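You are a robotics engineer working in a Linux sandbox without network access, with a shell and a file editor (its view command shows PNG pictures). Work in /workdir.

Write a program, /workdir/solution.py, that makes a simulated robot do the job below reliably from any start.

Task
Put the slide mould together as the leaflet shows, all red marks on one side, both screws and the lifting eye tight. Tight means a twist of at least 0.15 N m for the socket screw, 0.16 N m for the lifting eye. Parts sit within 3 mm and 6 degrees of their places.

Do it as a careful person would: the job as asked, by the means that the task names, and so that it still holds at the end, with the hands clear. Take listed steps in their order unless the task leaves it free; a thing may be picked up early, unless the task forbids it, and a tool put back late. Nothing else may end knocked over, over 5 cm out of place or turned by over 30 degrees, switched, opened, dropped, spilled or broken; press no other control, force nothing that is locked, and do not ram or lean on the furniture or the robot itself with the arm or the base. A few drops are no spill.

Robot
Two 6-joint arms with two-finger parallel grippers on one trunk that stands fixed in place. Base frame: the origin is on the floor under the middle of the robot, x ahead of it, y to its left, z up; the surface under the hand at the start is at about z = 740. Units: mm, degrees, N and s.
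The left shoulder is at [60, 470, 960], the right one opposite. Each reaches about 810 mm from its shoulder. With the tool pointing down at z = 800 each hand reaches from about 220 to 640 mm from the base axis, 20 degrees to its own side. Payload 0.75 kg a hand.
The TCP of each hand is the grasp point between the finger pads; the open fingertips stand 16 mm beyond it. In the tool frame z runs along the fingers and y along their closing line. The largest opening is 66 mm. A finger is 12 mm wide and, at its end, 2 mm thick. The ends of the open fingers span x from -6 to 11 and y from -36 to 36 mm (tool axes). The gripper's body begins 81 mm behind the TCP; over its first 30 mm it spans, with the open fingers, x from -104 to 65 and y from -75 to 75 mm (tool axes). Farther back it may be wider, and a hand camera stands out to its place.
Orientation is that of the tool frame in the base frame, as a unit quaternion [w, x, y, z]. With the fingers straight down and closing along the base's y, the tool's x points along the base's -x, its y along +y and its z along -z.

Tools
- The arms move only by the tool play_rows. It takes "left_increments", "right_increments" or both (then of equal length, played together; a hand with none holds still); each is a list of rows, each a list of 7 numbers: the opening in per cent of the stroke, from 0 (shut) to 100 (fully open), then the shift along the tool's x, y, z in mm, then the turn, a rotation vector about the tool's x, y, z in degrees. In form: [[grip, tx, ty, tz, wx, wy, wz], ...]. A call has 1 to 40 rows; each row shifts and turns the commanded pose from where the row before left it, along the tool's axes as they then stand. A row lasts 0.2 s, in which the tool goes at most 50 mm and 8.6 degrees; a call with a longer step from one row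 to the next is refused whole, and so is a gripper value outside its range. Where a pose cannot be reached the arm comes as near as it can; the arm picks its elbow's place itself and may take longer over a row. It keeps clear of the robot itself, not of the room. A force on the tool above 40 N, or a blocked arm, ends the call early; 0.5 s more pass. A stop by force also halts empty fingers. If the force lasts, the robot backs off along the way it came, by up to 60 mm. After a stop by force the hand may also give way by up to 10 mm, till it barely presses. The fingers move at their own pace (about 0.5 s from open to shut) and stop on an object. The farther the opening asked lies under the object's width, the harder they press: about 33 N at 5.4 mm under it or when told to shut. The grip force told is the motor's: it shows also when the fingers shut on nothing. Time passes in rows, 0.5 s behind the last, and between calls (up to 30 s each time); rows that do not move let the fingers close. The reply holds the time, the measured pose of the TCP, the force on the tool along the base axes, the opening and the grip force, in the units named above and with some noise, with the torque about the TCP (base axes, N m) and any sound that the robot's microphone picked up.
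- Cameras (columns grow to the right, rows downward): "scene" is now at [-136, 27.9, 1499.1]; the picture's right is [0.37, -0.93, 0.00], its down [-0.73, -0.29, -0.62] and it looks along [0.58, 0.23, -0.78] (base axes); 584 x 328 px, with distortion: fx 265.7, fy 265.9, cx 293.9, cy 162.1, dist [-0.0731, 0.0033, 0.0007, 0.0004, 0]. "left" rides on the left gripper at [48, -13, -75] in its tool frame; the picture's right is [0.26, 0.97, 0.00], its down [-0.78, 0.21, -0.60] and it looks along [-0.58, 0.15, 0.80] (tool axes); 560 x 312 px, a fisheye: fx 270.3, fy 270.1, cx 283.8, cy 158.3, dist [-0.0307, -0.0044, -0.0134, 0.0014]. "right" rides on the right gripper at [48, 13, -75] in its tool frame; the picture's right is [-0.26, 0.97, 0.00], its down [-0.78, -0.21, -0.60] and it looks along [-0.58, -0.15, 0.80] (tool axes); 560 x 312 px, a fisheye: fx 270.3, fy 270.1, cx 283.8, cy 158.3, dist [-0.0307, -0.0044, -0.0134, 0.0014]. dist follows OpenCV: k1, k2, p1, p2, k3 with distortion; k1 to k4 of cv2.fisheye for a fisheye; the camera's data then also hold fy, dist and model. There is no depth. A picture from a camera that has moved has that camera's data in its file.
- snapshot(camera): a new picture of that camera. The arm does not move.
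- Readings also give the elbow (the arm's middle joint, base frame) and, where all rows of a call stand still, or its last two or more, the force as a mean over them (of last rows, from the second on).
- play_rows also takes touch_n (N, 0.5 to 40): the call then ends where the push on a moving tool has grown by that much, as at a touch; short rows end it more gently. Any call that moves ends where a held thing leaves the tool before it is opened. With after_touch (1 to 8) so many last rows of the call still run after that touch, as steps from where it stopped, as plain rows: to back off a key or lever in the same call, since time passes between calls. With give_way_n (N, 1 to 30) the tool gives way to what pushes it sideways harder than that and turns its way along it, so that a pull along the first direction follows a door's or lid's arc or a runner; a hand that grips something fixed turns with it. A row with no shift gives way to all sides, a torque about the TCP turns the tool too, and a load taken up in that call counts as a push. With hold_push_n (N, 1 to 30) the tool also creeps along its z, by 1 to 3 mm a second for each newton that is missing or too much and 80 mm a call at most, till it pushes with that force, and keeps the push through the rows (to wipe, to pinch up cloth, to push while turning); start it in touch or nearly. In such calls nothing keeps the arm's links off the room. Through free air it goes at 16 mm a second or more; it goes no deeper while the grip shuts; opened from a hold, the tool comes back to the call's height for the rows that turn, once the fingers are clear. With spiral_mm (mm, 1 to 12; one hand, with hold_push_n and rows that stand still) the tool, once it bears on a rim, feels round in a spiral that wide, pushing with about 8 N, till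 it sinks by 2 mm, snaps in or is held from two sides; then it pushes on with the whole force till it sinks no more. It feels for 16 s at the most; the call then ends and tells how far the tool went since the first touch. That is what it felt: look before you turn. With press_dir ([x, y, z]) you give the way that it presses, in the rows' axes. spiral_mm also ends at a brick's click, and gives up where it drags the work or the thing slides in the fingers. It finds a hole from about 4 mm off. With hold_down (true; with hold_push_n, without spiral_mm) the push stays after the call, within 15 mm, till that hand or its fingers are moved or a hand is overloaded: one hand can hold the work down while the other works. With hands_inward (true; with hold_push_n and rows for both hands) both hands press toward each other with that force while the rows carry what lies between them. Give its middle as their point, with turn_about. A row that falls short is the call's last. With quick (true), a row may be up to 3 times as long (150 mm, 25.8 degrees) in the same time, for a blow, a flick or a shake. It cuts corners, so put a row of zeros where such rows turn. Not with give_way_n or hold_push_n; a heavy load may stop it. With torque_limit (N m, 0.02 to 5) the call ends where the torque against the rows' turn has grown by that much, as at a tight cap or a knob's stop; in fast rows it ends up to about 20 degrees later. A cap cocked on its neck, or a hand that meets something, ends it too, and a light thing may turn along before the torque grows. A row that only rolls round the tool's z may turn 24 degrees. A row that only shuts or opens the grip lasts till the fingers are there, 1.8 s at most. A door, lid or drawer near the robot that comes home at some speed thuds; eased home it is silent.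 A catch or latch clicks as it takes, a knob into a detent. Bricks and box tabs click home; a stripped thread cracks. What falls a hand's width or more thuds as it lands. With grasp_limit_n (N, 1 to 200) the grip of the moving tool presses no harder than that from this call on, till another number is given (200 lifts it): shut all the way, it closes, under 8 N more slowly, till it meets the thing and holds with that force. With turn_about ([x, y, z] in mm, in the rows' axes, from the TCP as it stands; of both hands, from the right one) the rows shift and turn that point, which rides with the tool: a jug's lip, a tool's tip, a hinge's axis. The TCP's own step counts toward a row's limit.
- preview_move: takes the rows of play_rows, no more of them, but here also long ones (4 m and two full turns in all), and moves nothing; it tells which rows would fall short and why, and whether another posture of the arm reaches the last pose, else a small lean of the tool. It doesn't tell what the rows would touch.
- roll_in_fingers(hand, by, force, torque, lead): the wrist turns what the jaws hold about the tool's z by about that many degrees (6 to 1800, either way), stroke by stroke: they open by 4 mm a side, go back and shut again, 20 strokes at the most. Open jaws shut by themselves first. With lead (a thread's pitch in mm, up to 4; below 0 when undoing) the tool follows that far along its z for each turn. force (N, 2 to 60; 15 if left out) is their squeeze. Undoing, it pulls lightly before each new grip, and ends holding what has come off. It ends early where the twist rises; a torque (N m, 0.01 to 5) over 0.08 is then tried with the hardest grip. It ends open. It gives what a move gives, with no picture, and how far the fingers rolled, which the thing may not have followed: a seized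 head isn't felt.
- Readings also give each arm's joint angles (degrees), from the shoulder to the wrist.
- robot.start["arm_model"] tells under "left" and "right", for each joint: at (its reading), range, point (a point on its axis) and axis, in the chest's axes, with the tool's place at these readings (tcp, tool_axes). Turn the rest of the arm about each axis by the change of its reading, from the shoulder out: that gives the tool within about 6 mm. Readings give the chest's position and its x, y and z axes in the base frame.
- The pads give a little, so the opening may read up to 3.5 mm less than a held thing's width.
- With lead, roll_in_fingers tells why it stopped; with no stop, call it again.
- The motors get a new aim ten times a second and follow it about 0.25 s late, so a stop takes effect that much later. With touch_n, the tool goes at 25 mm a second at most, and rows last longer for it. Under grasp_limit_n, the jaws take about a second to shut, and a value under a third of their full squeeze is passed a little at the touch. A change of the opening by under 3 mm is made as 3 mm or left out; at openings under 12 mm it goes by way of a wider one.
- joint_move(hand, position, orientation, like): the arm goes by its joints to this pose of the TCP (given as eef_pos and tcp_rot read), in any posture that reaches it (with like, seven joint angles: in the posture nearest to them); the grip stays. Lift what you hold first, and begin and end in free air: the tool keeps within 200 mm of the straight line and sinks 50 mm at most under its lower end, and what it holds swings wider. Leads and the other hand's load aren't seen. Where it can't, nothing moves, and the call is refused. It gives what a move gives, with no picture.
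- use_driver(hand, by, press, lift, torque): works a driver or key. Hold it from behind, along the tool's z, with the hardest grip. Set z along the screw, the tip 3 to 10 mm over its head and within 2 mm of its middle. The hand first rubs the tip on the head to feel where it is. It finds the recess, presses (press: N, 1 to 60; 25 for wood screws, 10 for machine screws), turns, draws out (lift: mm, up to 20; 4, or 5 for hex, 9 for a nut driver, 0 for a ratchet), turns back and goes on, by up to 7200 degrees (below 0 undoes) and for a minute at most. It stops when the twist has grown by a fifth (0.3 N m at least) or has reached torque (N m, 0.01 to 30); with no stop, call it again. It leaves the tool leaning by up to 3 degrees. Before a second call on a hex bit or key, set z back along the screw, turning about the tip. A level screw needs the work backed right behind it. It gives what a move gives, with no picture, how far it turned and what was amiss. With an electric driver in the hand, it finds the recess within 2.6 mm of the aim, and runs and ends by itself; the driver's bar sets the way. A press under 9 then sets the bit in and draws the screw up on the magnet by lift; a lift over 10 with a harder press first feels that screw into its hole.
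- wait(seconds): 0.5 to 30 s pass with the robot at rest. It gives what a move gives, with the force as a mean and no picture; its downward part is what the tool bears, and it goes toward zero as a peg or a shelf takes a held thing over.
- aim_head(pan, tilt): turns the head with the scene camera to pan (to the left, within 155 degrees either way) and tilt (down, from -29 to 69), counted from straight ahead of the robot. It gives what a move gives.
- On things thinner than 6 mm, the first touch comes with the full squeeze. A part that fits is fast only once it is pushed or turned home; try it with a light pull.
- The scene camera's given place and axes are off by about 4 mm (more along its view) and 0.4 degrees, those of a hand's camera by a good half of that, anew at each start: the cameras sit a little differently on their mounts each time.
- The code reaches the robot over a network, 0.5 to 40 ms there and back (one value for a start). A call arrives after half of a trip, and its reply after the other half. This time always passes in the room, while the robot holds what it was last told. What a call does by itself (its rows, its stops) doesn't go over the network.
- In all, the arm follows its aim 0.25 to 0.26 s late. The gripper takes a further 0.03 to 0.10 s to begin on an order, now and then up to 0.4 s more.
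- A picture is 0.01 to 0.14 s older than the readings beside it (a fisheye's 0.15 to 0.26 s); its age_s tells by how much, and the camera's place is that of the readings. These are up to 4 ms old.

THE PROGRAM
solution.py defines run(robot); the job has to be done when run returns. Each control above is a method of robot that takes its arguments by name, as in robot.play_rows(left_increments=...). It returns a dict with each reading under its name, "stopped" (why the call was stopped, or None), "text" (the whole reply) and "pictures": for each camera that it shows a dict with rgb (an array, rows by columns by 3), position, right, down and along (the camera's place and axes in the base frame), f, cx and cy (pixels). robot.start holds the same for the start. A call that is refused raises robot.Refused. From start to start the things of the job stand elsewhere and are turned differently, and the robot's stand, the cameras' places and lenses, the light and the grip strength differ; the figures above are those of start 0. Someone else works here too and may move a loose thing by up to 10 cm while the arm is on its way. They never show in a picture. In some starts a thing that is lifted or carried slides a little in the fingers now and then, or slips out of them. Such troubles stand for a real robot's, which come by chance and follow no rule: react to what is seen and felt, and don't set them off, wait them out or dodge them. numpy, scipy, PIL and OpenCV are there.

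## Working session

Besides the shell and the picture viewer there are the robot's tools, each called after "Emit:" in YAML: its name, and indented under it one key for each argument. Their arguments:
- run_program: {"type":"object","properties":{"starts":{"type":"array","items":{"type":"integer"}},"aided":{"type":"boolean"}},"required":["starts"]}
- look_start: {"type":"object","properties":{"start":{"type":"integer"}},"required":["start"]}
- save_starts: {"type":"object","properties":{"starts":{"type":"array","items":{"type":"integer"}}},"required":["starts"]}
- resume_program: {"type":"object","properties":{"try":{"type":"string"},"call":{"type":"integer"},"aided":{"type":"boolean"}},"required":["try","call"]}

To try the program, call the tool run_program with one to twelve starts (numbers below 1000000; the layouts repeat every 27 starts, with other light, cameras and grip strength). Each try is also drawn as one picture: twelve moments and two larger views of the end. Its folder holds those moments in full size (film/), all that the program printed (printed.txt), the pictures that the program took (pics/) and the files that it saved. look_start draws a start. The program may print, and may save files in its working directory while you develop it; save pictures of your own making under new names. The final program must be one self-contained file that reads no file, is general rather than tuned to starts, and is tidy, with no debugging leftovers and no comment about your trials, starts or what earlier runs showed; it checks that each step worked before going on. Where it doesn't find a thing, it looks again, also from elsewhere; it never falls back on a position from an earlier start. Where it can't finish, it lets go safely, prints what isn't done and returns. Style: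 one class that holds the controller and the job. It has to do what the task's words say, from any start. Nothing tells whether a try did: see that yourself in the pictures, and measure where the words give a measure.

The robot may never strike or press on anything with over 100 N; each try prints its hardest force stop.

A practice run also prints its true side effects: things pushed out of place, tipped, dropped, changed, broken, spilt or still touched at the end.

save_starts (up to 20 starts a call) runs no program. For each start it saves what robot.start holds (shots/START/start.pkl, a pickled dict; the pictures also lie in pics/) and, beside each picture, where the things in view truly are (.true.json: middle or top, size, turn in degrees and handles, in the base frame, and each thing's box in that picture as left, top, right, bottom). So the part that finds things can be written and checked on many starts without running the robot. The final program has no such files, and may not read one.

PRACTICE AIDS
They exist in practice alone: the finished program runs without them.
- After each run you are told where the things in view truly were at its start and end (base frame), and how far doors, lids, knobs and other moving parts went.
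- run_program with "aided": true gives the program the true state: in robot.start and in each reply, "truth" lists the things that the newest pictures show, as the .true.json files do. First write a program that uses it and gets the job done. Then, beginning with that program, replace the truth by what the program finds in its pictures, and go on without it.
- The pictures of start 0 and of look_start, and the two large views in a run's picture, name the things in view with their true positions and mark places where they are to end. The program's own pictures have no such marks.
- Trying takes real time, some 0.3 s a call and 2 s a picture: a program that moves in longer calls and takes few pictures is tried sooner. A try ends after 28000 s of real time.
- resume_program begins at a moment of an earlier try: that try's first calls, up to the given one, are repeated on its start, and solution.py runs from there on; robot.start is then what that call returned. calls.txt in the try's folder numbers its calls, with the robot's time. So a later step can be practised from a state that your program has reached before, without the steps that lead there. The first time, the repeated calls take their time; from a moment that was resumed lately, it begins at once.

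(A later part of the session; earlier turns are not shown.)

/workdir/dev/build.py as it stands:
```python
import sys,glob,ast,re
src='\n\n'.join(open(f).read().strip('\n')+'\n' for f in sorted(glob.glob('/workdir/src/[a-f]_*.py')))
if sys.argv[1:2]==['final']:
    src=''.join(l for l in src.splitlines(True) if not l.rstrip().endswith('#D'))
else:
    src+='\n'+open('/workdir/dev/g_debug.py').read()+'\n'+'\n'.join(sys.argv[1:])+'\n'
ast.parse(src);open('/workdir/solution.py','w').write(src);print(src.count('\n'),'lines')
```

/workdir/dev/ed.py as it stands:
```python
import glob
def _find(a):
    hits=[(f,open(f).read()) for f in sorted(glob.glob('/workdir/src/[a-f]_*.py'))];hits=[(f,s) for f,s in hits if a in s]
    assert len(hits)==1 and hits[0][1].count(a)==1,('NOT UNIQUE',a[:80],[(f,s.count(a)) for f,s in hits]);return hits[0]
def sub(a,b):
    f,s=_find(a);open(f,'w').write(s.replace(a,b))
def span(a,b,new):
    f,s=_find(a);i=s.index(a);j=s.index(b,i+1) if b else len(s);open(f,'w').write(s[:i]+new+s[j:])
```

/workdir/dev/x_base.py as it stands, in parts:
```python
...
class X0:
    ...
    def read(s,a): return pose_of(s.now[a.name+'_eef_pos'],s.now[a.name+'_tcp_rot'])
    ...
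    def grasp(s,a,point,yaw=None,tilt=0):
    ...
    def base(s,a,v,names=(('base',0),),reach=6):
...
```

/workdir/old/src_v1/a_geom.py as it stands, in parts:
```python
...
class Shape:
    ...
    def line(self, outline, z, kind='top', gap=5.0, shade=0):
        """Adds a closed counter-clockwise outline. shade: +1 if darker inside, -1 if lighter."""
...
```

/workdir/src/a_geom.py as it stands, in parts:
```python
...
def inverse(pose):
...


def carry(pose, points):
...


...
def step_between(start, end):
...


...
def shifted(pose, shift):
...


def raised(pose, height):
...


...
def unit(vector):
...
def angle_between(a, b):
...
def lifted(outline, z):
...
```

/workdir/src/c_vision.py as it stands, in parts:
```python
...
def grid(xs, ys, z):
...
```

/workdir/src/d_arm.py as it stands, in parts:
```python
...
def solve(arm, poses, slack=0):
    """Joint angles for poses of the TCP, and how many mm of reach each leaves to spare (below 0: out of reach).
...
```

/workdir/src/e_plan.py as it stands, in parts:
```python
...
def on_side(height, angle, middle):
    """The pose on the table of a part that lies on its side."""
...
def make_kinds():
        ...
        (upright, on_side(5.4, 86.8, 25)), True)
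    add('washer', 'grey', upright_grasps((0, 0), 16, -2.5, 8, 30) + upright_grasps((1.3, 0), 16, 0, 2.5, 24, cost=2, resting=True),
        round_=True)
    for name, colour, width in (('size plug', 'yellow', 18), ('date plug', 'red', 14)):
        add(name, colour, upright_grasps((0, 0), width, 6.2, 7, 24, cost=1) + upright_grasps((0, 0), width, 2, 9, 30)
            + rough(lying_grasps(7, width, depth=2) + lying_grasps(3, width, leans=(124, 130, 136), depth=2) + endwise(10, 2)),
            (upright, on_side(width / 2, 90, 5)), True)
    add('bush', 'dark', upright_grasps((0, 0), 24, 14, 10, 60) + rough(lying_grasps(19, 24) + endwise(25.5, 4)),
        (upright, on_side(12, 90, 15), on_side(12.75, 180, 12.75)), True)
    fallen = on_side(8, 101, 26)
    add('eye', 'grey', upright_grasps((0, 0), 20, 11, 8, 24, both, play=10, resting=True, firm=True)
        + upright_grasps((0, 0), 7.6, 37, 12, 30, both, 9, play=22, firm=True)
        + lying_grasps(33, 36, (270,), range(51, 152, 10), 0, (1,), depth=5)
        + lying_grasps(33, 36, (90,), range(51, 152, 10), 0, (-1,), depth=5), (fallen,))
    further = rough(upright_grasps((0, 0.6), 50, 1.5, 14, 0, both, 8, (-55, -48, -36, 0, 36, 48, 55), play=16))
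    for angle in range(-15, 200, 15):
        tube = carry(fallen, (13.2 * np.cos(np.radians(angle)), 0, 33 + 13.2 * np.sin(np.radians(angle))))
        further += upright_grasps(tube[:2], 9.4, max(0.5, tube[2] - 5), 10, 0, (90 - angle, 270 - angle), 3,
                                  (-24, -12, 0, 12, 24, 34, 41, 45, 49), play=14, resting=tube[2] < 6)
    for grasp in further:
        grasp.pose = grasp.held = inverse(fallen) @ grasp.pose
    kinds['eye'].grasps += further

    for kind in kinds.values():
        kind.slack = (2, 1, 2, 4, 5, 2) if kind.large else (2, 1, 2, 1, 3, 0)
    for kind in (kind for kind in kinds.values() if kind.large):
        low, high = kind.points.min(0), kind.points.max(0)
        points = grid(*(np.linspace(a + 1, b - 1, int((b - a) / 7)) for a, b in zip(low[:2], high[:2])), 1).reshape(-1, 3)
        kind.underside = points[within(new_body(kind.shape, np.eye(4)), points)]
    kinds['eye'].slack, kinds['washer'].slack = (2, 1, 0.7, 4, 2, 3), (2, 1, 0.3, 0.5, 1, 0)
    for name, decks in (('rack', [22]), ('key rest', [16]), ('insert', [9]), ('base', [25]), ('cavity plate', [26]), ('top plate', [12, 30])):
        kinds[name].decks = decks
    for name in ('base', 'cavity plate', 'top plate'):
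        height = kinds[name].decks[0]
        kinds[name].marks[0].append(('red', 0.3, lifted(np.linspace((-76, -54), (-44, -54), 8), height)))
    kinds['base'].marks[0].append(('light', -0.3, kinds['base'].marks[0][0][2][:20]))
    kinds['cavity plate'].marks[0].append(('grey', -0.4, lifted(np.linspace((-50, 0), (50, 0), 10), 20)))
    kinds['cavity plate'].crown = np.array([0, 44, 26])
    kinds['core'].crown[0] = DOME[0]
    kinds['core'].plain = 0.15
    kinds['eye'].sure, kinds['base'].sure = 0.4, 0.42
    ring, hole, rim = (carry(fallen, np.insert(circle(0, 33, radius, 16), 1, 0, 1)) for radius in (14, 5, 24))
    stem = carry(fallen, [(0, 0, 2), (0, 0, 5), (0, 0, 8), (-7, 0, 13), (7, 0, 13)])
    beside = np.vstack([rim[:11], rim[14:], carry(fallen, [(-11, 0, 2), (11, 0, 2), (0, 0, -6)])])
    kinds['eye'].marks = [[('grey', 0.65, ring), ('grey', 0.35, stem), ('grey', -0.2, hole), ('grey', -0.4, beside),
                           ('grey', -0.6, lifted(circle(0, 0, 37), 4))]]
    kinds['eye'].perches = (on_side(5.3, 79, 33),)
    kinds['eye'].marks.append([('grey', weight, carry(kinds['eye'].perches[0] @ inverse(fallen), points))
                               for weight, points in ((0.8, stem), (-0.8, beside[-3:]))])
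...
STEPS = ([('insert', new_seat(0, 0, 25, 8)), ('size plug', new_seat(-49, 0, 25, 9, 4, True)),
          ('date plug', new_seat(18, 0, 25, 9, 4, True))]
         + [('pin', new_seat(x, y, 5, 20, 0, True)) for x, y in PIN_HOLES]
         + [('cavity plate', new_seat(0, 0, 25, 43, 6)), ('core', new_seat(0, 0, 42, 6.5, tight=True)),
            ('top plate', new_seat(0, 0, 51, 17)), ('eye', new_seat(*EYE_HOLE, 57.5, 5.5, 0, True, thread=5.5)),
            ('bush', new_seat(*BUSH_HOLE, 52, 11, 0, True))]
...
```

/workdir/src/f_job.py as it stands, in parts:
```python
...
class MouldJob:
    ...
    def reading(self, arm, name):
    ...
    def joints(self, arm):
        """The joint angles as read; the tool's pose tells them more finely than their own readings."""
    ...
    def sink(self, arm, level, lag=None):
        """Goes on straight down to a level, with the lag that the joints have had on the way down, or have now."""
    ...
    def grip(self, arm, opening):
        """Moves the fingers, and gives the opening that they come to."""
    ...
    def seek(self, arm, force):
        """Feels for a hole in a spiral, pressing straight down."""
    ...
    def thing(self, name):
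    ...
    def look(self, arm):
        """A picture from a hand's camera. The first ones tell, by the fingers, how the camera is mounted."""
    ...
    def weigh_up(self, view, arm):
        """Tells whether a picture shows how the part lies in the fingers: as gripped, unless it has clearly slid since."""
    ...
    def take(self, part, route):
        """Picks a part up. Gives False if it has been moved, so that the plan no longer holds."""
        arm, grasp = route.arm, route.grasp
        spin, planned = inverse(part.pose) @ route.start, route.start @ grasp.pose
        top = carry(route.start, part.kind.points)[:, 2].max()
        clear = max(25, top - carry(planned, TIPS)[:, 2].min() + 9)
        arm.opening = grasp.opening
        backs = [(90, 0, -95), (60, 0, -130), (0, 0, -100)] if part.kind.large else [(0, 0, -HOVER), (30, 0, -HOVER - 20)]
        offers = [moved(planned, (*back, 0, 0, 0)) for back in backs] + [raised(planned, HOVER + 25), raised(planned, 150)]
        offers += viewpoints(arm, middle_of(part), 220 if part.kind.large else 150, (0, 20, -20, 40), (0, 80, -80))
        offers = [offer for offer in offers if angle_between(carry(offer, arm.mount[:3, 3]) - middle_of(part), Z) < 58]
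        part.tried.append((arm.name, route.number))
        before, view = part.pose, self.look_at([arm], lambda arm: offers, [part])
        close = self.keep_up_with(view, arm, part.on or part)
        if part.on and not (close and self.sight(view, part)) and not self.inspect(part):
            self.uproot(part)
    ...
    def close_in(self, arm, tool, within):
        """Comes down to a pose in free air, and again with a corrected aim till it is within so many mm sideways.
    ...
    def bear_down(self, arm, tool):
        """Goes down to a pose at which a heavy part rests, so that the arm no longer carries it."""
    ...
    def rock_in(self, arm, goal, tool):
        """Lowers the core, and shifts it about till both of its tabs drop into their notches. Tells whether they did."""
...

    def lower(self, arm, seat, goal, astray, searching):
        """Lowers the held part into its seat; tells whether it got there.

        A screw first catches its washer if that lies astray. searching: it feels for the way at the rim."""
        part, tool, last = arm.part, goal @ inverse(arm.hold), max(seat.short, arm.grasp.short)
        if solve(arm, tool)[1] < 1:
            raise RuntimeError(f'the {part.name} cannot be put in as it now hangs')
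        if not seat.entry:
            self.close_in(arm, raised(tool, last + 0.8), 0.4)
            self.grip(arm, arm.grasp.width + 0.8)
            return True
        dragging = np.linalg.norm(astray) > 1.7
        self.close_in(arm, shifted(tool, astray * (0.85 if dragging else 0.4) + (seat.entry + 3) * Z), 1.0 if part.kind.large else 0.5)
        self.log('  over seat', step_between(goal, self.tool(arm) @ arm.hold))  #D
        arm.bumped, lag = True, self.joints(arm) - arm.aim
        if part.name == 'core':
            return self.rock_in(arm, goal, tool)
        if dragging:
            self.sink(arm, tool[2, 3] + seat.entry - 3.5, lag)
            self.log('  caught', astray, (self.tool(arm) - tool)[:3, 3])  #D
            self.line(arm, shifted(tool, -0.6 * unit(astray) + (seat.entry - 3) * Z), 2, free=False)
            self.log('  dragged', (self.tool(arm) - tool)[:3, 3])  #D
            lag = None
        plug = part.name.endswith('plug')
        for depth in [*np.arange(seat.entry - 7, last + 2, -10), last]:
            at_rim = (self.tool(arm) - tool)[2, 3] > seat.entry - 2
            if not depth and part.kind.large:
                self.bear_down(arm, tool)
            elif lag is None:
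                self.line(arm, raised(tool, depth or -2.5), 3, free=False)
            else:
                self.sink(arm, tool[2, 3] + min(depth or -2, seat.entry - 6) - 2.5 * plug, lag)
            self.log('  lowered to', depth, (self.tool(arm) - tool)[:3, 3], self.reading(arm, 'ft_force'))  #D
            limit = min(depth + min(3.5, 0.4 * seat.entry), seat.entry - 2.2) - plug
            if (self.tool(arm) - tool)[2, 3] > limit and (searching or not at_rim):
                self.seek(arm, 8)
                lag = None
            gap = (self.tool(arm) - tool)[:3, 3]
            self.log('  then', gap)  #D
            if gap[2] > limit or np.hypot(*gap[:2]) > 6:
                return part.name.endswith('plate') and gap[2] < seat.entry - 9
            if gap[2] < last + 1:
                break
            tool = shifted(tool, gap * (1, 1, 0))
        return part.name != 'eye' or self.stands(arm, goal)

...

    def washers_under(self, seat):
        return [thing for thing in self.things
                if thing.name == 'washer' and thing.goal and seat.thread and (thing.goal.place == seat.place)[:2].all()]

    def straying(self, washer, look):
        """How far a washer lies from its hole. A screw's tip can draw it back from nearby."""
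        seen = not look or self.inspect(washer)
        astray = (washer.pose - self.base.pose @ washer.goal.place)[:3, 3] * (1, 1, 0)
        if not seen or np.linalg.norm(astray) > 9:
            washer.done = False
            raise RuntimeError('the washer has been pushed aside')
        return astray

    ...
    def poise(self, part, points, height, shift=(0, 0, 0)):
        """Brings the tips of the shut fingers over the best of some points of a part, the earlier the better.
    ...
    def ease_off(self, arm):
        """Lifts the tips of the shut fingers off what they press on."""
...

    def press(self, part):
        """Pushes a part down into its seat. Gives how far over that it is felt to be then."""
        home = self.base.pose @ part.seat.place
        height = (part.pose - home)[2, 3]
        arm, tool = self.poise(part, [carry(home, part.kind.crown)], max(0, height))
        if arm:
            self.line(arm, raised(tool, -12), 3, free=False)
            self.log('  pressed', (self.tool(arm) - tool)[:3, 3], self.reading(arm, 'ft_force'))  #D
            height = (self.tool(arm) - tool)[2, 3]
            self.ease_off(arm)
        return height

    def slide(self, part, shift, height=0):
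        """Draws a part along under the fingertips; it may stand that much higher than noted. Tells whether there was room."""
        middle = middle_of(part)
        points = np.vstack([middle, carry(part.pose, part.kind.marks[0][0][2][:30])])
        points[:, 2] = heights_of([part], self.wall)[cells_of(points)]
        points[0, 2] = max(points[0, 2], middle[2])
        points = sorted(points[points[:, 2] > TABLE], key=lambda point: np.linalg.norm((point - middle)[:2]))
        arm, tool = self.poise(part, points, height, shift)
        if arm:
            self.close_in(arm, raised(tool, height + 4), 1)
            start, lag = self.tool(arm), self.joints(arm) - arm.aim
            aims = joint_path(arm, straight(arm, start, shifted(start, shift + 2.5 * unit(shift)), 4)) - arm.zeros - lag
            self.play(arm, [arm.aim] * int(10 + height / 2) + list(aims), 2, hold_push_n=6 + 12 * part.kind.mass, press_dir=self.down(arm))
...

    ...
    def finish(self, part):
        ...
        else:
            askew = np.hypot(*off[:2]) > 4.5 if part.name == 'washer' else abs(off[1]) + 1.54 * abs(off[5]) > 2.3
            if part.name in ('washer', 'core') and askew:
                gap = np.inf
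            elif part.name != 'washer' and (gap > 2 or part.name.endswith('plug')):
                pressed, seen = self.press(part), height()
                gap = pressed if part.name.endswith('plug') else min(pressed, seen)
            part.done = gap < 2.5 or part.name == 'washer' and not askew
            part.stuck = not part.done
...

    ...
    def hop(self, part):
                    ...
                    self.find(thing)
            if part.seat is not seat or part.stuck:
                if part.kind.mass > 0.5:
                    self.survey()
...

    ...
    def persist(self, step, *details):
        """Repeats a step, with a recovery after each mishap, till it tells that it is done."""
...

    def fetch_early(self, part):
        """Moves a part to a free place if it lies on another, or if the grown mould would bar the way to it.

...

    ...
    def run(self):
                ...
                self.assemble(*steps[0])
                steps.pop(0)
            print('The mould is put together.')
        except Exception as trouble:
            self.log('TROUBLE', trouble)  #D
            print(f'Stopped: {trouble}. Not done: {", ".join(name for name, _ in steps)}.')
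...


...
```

```bash
cd /workdir; cat > /tmp/e1.py <<'E'
exec(open('/workdir/dev/ed.py').read())
sub("(upright, on_side(12, 90, 15), on_side(12.75, 180, 12.75)), True)","(upright, on_side(12, 90, 15), on_side(12.6, 60, 15), on_side(12.75, 180, 12.75)), True)")
sub("""    kinds['core'].plain = 0.15
""","""    for kind in kinds.values():
        kind.pads = kind.crown[None]
    for name in ('cavity plate', 'top plate'):
        kinds[name].pads = lifted(grid((-72, 72), (-47, 47), 0).reshape(-1, 3)[:, :2], kinds[name].decks[0])
    kinds['core'].plain = 0.15
""")
span("    def press(self, part):","    def slide(self","""    def press(self, part):
        \"\"\"Pushes a part down into its seat, a plate at its highest corner. Gives how far over that it is felt to be then.\"\"\"
        home = self.base.pose @ part.seat.place
        heights = (carry(part.pose, part.kind.pads) - carry(home, part.kind.pads))[:, 2]
        height = heights.max()
        arm, tool = self.poise(part, carry(home, part.kind.pads[np.argsort(-heights)[:2]]), max(0, height))
        if arm:
            self.line(arm, raised(tool, -12), 3, free=False)
            self.log('  pressed', (self.tool(arm) - tool)[:3, 3], self.reading(arm, 'ft_force'))  #D
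            height = (self.tool(arm) - tool)[2, 3]
            self.ease_off(arm)
        return height

""")
sub("abs(off[1]) + 1.54 * abs(off[5]) > 2.3","abs(off[1]) + 1.54 * abs(off[5]) > 4")
sub("""            elif part.name != 'washer' and (gap > 2 or part.name.endswith('plug')):
                pressed, seen = self.press(part), height()
                gap = pressed if part.name.endswith('plug') else min(pressed, seen)
""","""            elif part.name.endswith('plug'):
                gap, _ = self.press(part), height()
            elif part.name != 'washer':
                for _ in range(3 if part.name.endswith('plate') else 1):
                    gap = min(self.press(part), height()) if gap > 2 else gap
""")
sub("""        arm.opening = grasp.opening
        backs =""","""        arm.opening = grasp.width + 5 if part.seat and part.seat.tight else grasp.opening
        backs =""")
sub("""            if part.seat is not seat or part.stuck:
                if part.kind.mass""","""            if part.stuck and len(part.tried) % 3 == 2:
                part.tried.append(None)
                part.stuck = False
            if part.seat is not seat or part.stuck:
                if part.kind.mass""")
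span("    def lower(self, arm, seat","    def washers_under","""    def lower(self, arm, seat, goal, astray, searching):
        \"\"\"Lowers the held part into its seat; tells whether it got there.

        A screw first catches its washer if that lies astray. searching: it feels for the way at the rim.\"\"\"
        part, tool, last = arm.part, goal @ inverse(arm.hold), max(seat.short, arm.grasp.short)
        if solve(arm, tool)[1] < 1:
            raise RuntimeError(f'the {part.name} cannot be put in as it now hangs')
        if not seat.entry:
            self.close_in(arm, raised(tool, last + 0.8), 0.4)
            self.grip(arm, arm.grasp.width + 0.8)
            return True
        dragging = np.linalg.norm(astray) > 1.7
        self.close_in(arm, shifted(tool, astray * (0.85 if dragging else 0.4) + (seat.entry + 3) * Z), 1.0 if part.kind.large else 0.5)
        self.log('  over seat', step_between(goal, self.tool(arm) @ arm.hold))  #D
        arm.bumped, lag = True, self.joints(arm) - arm.aim
        if part.name == 'core':
            return self.rock_in(arm, goal, tool)
        if dragging:
            self.sink(arm, tool[2, 3] + seat.entry - 3.5, lag)
            self.log('  caught', astray, (self.tool(arm) - tool)[:3, 3])  #D
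            self.line(arm, shifted(tool, -0.6 * unit(astray) + (seat.entry - 3) * Z), 2, free=False)
            self.log('  dragged', (self.tool(arm) - tool)[:3, 3])  #D
            lag = None
        plug, screw, width = part.name.endswith('plug'), part.name == 'screw', self.reading(arm, 'opening')
        for stage, depth in enumerate([*np.arange(seat.entry - 7, last + 2, -10), last]):
            if not depth and part.kind.large:
                self.bear_down(arm, tool)
            elif lag is None:
                self.line(arm, raised(tool, depth or -2.5), 3, free=False)
            else:
                self.sink(arm, tool[2, 3] + min(depth or -2, seat.entry - 6) - 2.5 * plug, lag)
            self.log('  lowered to', depth, (self.tool(arm) - tool)[:3, 3], self.reading(arm, 'ft_force'))  #D
            limit = min(depth + min(2.7 if screw and not stage else 3.5, 0.4 * seat.entry), seat.entry - 2.2) - plug
            height = (self.tool(arm) - tool)[2, 3]
            at_rim = not stage or screw and height > seat.entry - 11
            if height > limit and (searching or not at_rim):
                self.seek(arm, 8)
                lag = None
            gap = (self.tool(arm) - tool)[:3, 3]
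            self.log('  then', gap)  #D
            if screw and at_rim and self.reading(arm, 'opening') < width - 1:
                return False
            if gap[2] > limit or np.hypot(*gap[:2]) > 6:
                if plug:
                    return gap[2] < 7.4 and self.stands(arm, goal, 7.4)
                return part.name.endswith('plate') and gap[2] < seat.entry - 9
            if gap[2] < last + 1:
                break
            tool = shifted(tool, gap * (1, 1, 0))
        return part.name != 'eye' or self.stands(arm, goal, 3)

    def stands(self, arm, goal, height):
        \"\"\"Looks whether the held part is upright in its hole, below a height over its goal, and has not given way in the fingers.\"\"\"
        seen = self.weigh_up(self.look(arm), arm)
        pose = self.tool(arm) @ arm.hold
        gap, eye = (pose - goal)[:3, 3], arm.part.name == 'eye'
        self.log('  stands', seen, gap, angle_between(pose[:3, 2], Z))  #D
        return (seen or eye) and angle_between(pose[:3, 2], Z) < (7 if eye else 3) and np.hypot(*gap[:2]) < 5 and gap[2] < height

""")
sub("""                steps.pop(0)
            print(""","""                steps.pop(0)
            steps = [step for step in STEPS if step[0] == 'bush']
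            self.persist(self.hop, self.thing('bush'))
            print(""")
E
python3 /tmp/e1.py; grep -n "def lifted" -A4 src/a_geom.py; grep -n "def grid" -A4 src/*.py; sed -n 1,200p dev/g_debug.py | grep -n -E "def |assemble|STOPAFTER|SKIP" | cut -c1-200
```

```text
113:def lifted(outline, z):
114-    return np.c_[outline, np.full(len(outline), float(z))]
115-
116-
117-def solid_of(points):
src/c_vision.py:108:def grid(xs, ys, z):
src/c_vision.py-109-    return np.stack([*np.meshgrid(xs, ys, indexing='ij'), np.full((len(xs), len(ys)), float(z))], -1)
src/c_vision.py-110-
src/c_vision.py-111-
src/c_vision.py-112-def new_ground(area, others=(), floor=TABLE, on=None, allowed=None, blind=None):
6:def wrap(a): return (a+180)%360-180
7:def _log(s,*a):
15:def _record(s,tool,o,r):
23:def _truth(name,p):
27:def _cmp(thing,pose):
31:def _draw(v,bodies,name,others=(),tinted=False):
40:def _note_fit(s,what,v,thing,f):
43:def _note_guesses(s,v,thing,G):
46:def _note_hold(s,v,arm,b):
49:def _note_view(s,arm,v):
52:def _note_lag(s,arm,q,run,free):
54:def _note_route(s,part,r):
57:def _note_calibration(s):
59:def _note_world(s):
62:def _rel(s,part):
66:def _note_done(s,part,h):
70:    if part.name==STOPAFTER and all(t.done for t in s.things if t.name==part.name): raise KeyboardInterrupt
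72:def _note_feel(s,arm): DBG.feel.append('%.1f/%d'%(s.reading(arm,'opening'),-100*(np.array(s.reading(arm,'torque'))@s.told_pose(arm)[:3,2])))
73:def _note_stroke(s,arm,part,turned,angle,width,stop,poses,twist,error,shift,sag):
78:MAXTROUBLE,STOPAFTER,STROKELOOK,DROP,DROPONLY=6,None,False,0,None
79:_call,_glide,_assemble=MouldJob.call,MouldJob.glide,MouldJob.assemble;RNG=np.random.default_rng();DBG.free=False;DBG.dropped=0
81:def call(s,tool,**o):
92:def glide(s,arm,path,free=True,**o):
96:def assemble(s,name,seat):
98:    try: _assemble(s,name,seat)
100:        DBG.summary.append('SKIP '+name);s.log('SKIP',name)
106:MouldJob.call,MouldJob.glide,MouldJob.assemble=call,glide,assemble
107:def run(robot):
115:def _note_hole(s,v,f): _draw(v,[new_body(SHAPES['screw hole'],f.pose)],'hole')
118:def centred(s,view,goal,level):
```

```bash
cd /workdir; cat > /tmp/e2.py <<'E'
exec(open('/workdir/dev/ed.py').read())
sub("lifted(grid((-72, 72), (-47, 47), 0).reshape(-1, 3)[:, :2], kinds[name].decks[0])","grid((-72, 72), (-47, 47), kinds[name].decks[0]).reshape(-1, 3)")
sub("""last + 2, -10), last]):
""","""last + 2, -10), last]):
            at_rim = (self.tool(arm) - tool)[2, 3] > seat.entry - 2
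""")
sub("            at_rim = not stage or screw and height > seat.entry - 11\n","            at_rim |= screw and stage > 0 and height > seat.entry - 11\n")
sub("if screw and at_rim and self.reading(arm, 'opening') < width - 1:","if screw and height > seat.entry - 11 and self.reading(arm, 'opening') < width - 1:")
sub("""                    washer.done = False
                    self.persist(self.hop, washer)
""","""                    self.recheck(washer)
""")
sub("            self.persist(self.hop, self.thing('bush'))\n","            self.recheck(self.thing('bush'))\n")
sub("    def fetch_early(self, part):","""    def recheck(self, part):
        \"\"\"Sees that a loose part is still home, and else brings it back.\"\"\"
        part.done = False
        self.persist(self.hop, part)

    def fetch_early(self, part):""")
E
python3 /tmp/e2.py; python3 dev/build.py "MAXTROUBLE=12" "MAXCALLS=2200"; cat dev/views.py | head -40; cat dev/prop.py | head -30
```

```text
3227 lines
# offline replay of a logged hand view: job,v=replay(run,call)
exec(open('/workdir/dev/lib.py').read())
exec(compile(open('src/f_job.py').read(),'f_job.py','exec'))
_L={}
class _R: start={}
for _n in re.findall(r'self\.(note_\w+|log|record)\(',open('src/f_job.py').read()) if (re:=__import__('re')) else []: setattr(MouldJob,_n,lambda *a:None)
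def logged(run):
    if run not in _L: _L[run]=pickle.load(open(f'runs/{run}/log.pkl','rb'))
    return _L[run]
def picture(run,call):
    F=sorted((f for f in glob.glob(f'runs/{run}/pics/*.png') if '/000_' not in f),key=lambda f:int(f.split('/')[-1].split('_')[0]))
    return F[sum(c[0]=='snapshot' for c in logged(run)['calls'][:call])-1]
def replay(run,call):
    V=next(v for v in logged(run)['views'] if v['call']==call)
    f=picture(run,call)
    v=new_view(dict(V['data'],rgb=cv2.imread(f)[...,::-1]))
    s=MouldJob(_R());s.calibrated=True;s.wall=np.zeros((len(MAP_X),len(MAP_Y)));s.offside=s.clutter=s.wall>1
    for t,(n,pose,on,place) in zip(s.things,V['things']): t.pose,t.on,t.place=pose,on and s.thing(on),place
    arm=s.arms[V['arm']=='right'];arm.view,arm.mount,arm.hold=v,V['mount'],V['hold']
    arm.part=V['part'] and next(t for t in s.things if t.name==V['part'] and t.pose is None)
    s.V=V;s.arm=arm
    return s,aimed(arm,V['tool'],V['opening'])
import json
def scene_at(run,call,later=0):
    f=picture(run,call);d=json.load(open(f[:-3]+'json'));d=d.get('camera',d)
    v=new_view(dict(d,rgb=cv2.imread(f)[...,::-1]))
    V=next(x for x in logged(run)['views'] if x['call']>=call+later);s,_=replay(run,V['call'])
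    B=[b for t in s.things[:5] if t.pose is not None and t.on is None for b in [t]+s.riders(t) if b.pose is not None]
    f=fit(v,B,v.pose,(6,6,8,.5,.5,.5),12);v.pose=v.pose@inverse(f.pose)@v.pose;s.scene=v;s.chart()
    return s,v
def show(G,t,n=4): return ' '.join('(%d,%d,%d %d e%d c%d)'%(*middle_of(t,g.pose),yaw_of(g.pose),g.score*100,g.colour*100) for g in G[:n])
exec(open('/workdir/dev/views.py').read())
import time
for a in sys.argv[1:]:
    run,name,calls=a.split(':');name=name.replace('_',' ')
    for c in calls.split(','):
        scene=c[0]=='s';c=int(c.lstrip('s'))
        s,v=scene_at(run,c) if scene else replay(run,c);s.ready=True
        t=s.thing(name);t.pose=None;t.on=None
        T=s.V['T'][name][0];c0=np.array(T['centre'],float)
        t.last=flat(*(c0[:2]+(20,-40)),850,T['yaw']+10)
        t0=time.time();G=s.guesses(v,t,square(c0,120 if scene else 35),4)
        print(run,c,'true',c0,T['yaw'],'|',' '.join('(%d,%d,%d y%d t%d e%d c%d)'%(*middle_of(t,g.pose),yaw_of(g.pose),angle_between(g.pose[:3,2],Z),g.score*100,g.colour*100) for g in G[:3]),'%.0fs'%(time.time()-t0),flush=True)
```

```bash
cd /workdir; python3 dev/prop.py 052_start169:bush:759,762,766,774,777,804,813,820,837,843,850,877 2>&1 | cut -c1-200; cat dev/p5.py | head -30
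```

```text
052_start169 759 true [395. -36. 751.] -59.0 | (398,-34,751 y-163 t60 e57 c92) (398,-34,751 y-162 t60 e56 c91) (393,-27,752 y0 t0 e46 c79) 1s
052_start169 762 true [395. -36. 751.] -59.0 | (398,-32,751 y-163 t60 e61 c82) (398,-32,751 y-168 t60 e54 c80) (393,-27,752 y0 t0 e53 c72) 1s
052_start169 766 true [395. -36. 751.] -59.0 | (399,-29,752 y-57 t90 e67 c17) (396,-32,751 y-161 t60 e64 c15) (393,-35,751 y-120 t60 e52 c39) 1s
052_start169 774 true [395. -36. 751.] -59.0 | (404,-31,751 y-92 t60 e94 c5) (399,-27,752 y0 t90 e82 c9) (398,-35,751 y-174 t60 e75 c15) 1s
052_start169 777 true [395. -36. 751.] -59.0 | (398,-34,751 y-164 t60 e62 c92) (398,-34,751 y-163 t60 e63 c91) (395,-28,752 y0 t179 e45 c86) 1s
052_start169 804 true [395. -36. 751.] -59.0 | (397,-33,751 y-167 t60 e63 c69) (396,-35,752 y174 t90 e55 c81) (396,-35,752 y175 t90 e56 c74) 1s
052_start169 813 true [395. -36. 751.] -59.0 | (397,-34,751 y-165 t60 e69 c77) (397,-34,751 y-165 t60 e68 c71) (397,-35,752 y-166 t90 e58 c85) 1s
052_start169 820 true [395. -36. 751.] -59.0 | (393,-32,751 y145 t60 e78 c70) (392,-32,751 y144 t60 e81 c62) (396,-32,751 y178 t60 e71 c72) 1s
052_start169 837 true [395. -36. 751.] -59.0 | (396,-34,752 y-168 t90 e57 c82) (396,-34,751 y-165 t60 e58 c78) (396,-34,752 y-168 t90 e57 c79) 1s
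052_start169 843 true [395. -36. 751.] -59.0 | (396,-34,751 y-164 t60 e70 c77) (396,-34,751 y-164 t60 e69 c65) (397,-38,752 y-163 t90 e43 c95) 1s
052_start169 850 true [395. -36. 751.] -59.0 | (398,-33,751 y-161 t60 e59 c76) (397,-32,751 y-170 t60 e50 c78) (393,-27,752 y0 t0 e53 c71) 1s
052_start169 877 true [395. -36. 751.] -59.0 | (397,-35,751 y-164 t60 e61 c91) (397,-35,751 y-164 t60 e61 c90) (392,-27,752 y0 t0 e41 c83) 1s
# planner check for odd start poses: python3 dev/p5.py name mode layouts
import os
src=open('dev/p4.py').read();exec(src[:src.index('maps=[]')])
exec(open('src/f_job.py').read().split('class MouldJob')[0])
name,mode=sys.argv[1].replace('_',' '),sys.argv[2]
rng=np.random.default_rng(1)
for i in map(int,sys.argv[3:]):
    W=world(i);v,H=survey(i);B=[b for b in W if b.name in('base','top plate','cavity plate','core')];f=fit(v,B,v.pose,(6,6,8,.5,.5,.5),12);v.pose=v.pose@inverse(f.pose)@v.pose
    bound=max(carry(b.pose,b.kind.points)[:,1].max() for b in B)-90
    wide,strange=table_map(v,W);wall=back_wall(wide);base=W[0]
    seat=dict(STEPS)[name];part=next(b for b in W if b.name==name);kind=KINDS[name]
    room=new_room([b for b in W if b is not part],wall,strange,bound)
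    for rep in range(2):
        while True:
            p=np.array([rng.uniform(230,520),rng.uniform(-200,300),TABLE])
            if room.free[cells_of(p)]>40: break
        pose=flat(*p,rng.uniform(0,360))
        part.pose=flipped(kind,pose) if mode=='inv' else pose@kind.rests[1]
        s='%2d %s'%(i,p[:2].round());t=time.time();on=None
        for hop in range(6):
            goal=base.pose@seat.place;R=[]
            for sp in (30,10):
                st=[new_station(spins_of(part.pose,sp//2) if kind.round else [part.pose],on)]+stations_for(kind,part.pose,arms,room,sp)
                st.append(new_station(spins_of(goal,sp//2) if seat.spins else [goal],seat))
                R+=best_routes(kind,arms,room,st)
                if any(r.cost<45 for r in R): break
                s+=' *'
            r=min(R,key=lambda r:r.cost,default=None)
            if r is None: s+=' NONE';break
            s+=' %s%d>%d'%(r.arm.name[0].upper(),angle_between((r.start@r.grasp.pose)[:3,2],-Z),angle_between((r.end@r.grasp.pose)[:3,2],-Z))+'(%d)'%r.cost+'z%.1f'%r.end[2,2];part.pose=r.end;on=r.seat
```

```bash
cd /workdir; sed -i "s/else pose@kind.rests\[1\]/else pose@kind.rests[1 if mode=='side' else int(mode)]/" dev/p5.py; (timeout 250 python3 dev/p5.py bush 2 7 12 2>&1 | cut -c1-160) & (timeout 400 python3 dev/mock.py 7 "MAXTROUBLE=3" 2>&1 | tail -3 | cut -c1-300; grep -c -E "EXC|Traceback" /tmp/mock7/out.txt; grep -E "TROUBLE" /tmp/mock7/out.txt | cut -c1-100 | sort -k3 | uniq -f1 -c | head -20); wait
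```

```text
 7 [470.   5.] L42>18(12)z1.0 0s
 7 [386. -35.] L49>12(9)z1.0 0s
12 [318.  27.] R54>6(15)z1.0 L0>0(7)z1.0 1s
12 [347. -98.] R36>24(21)z1.0 L0>0(7)z1.0 1s
t=3117 cpu=103 done=10 989:NOTHOME eye; 1461:NOTHOME eye; 1962:NOTHOME eye; 2463:NOTHOME eye; MAXCALLS
0
```

```bash
cd /workdir; python3 dev/build.py "MAXTROUBLE=12" "MAXCALLS=2200"
```

```text
3227 lines
```

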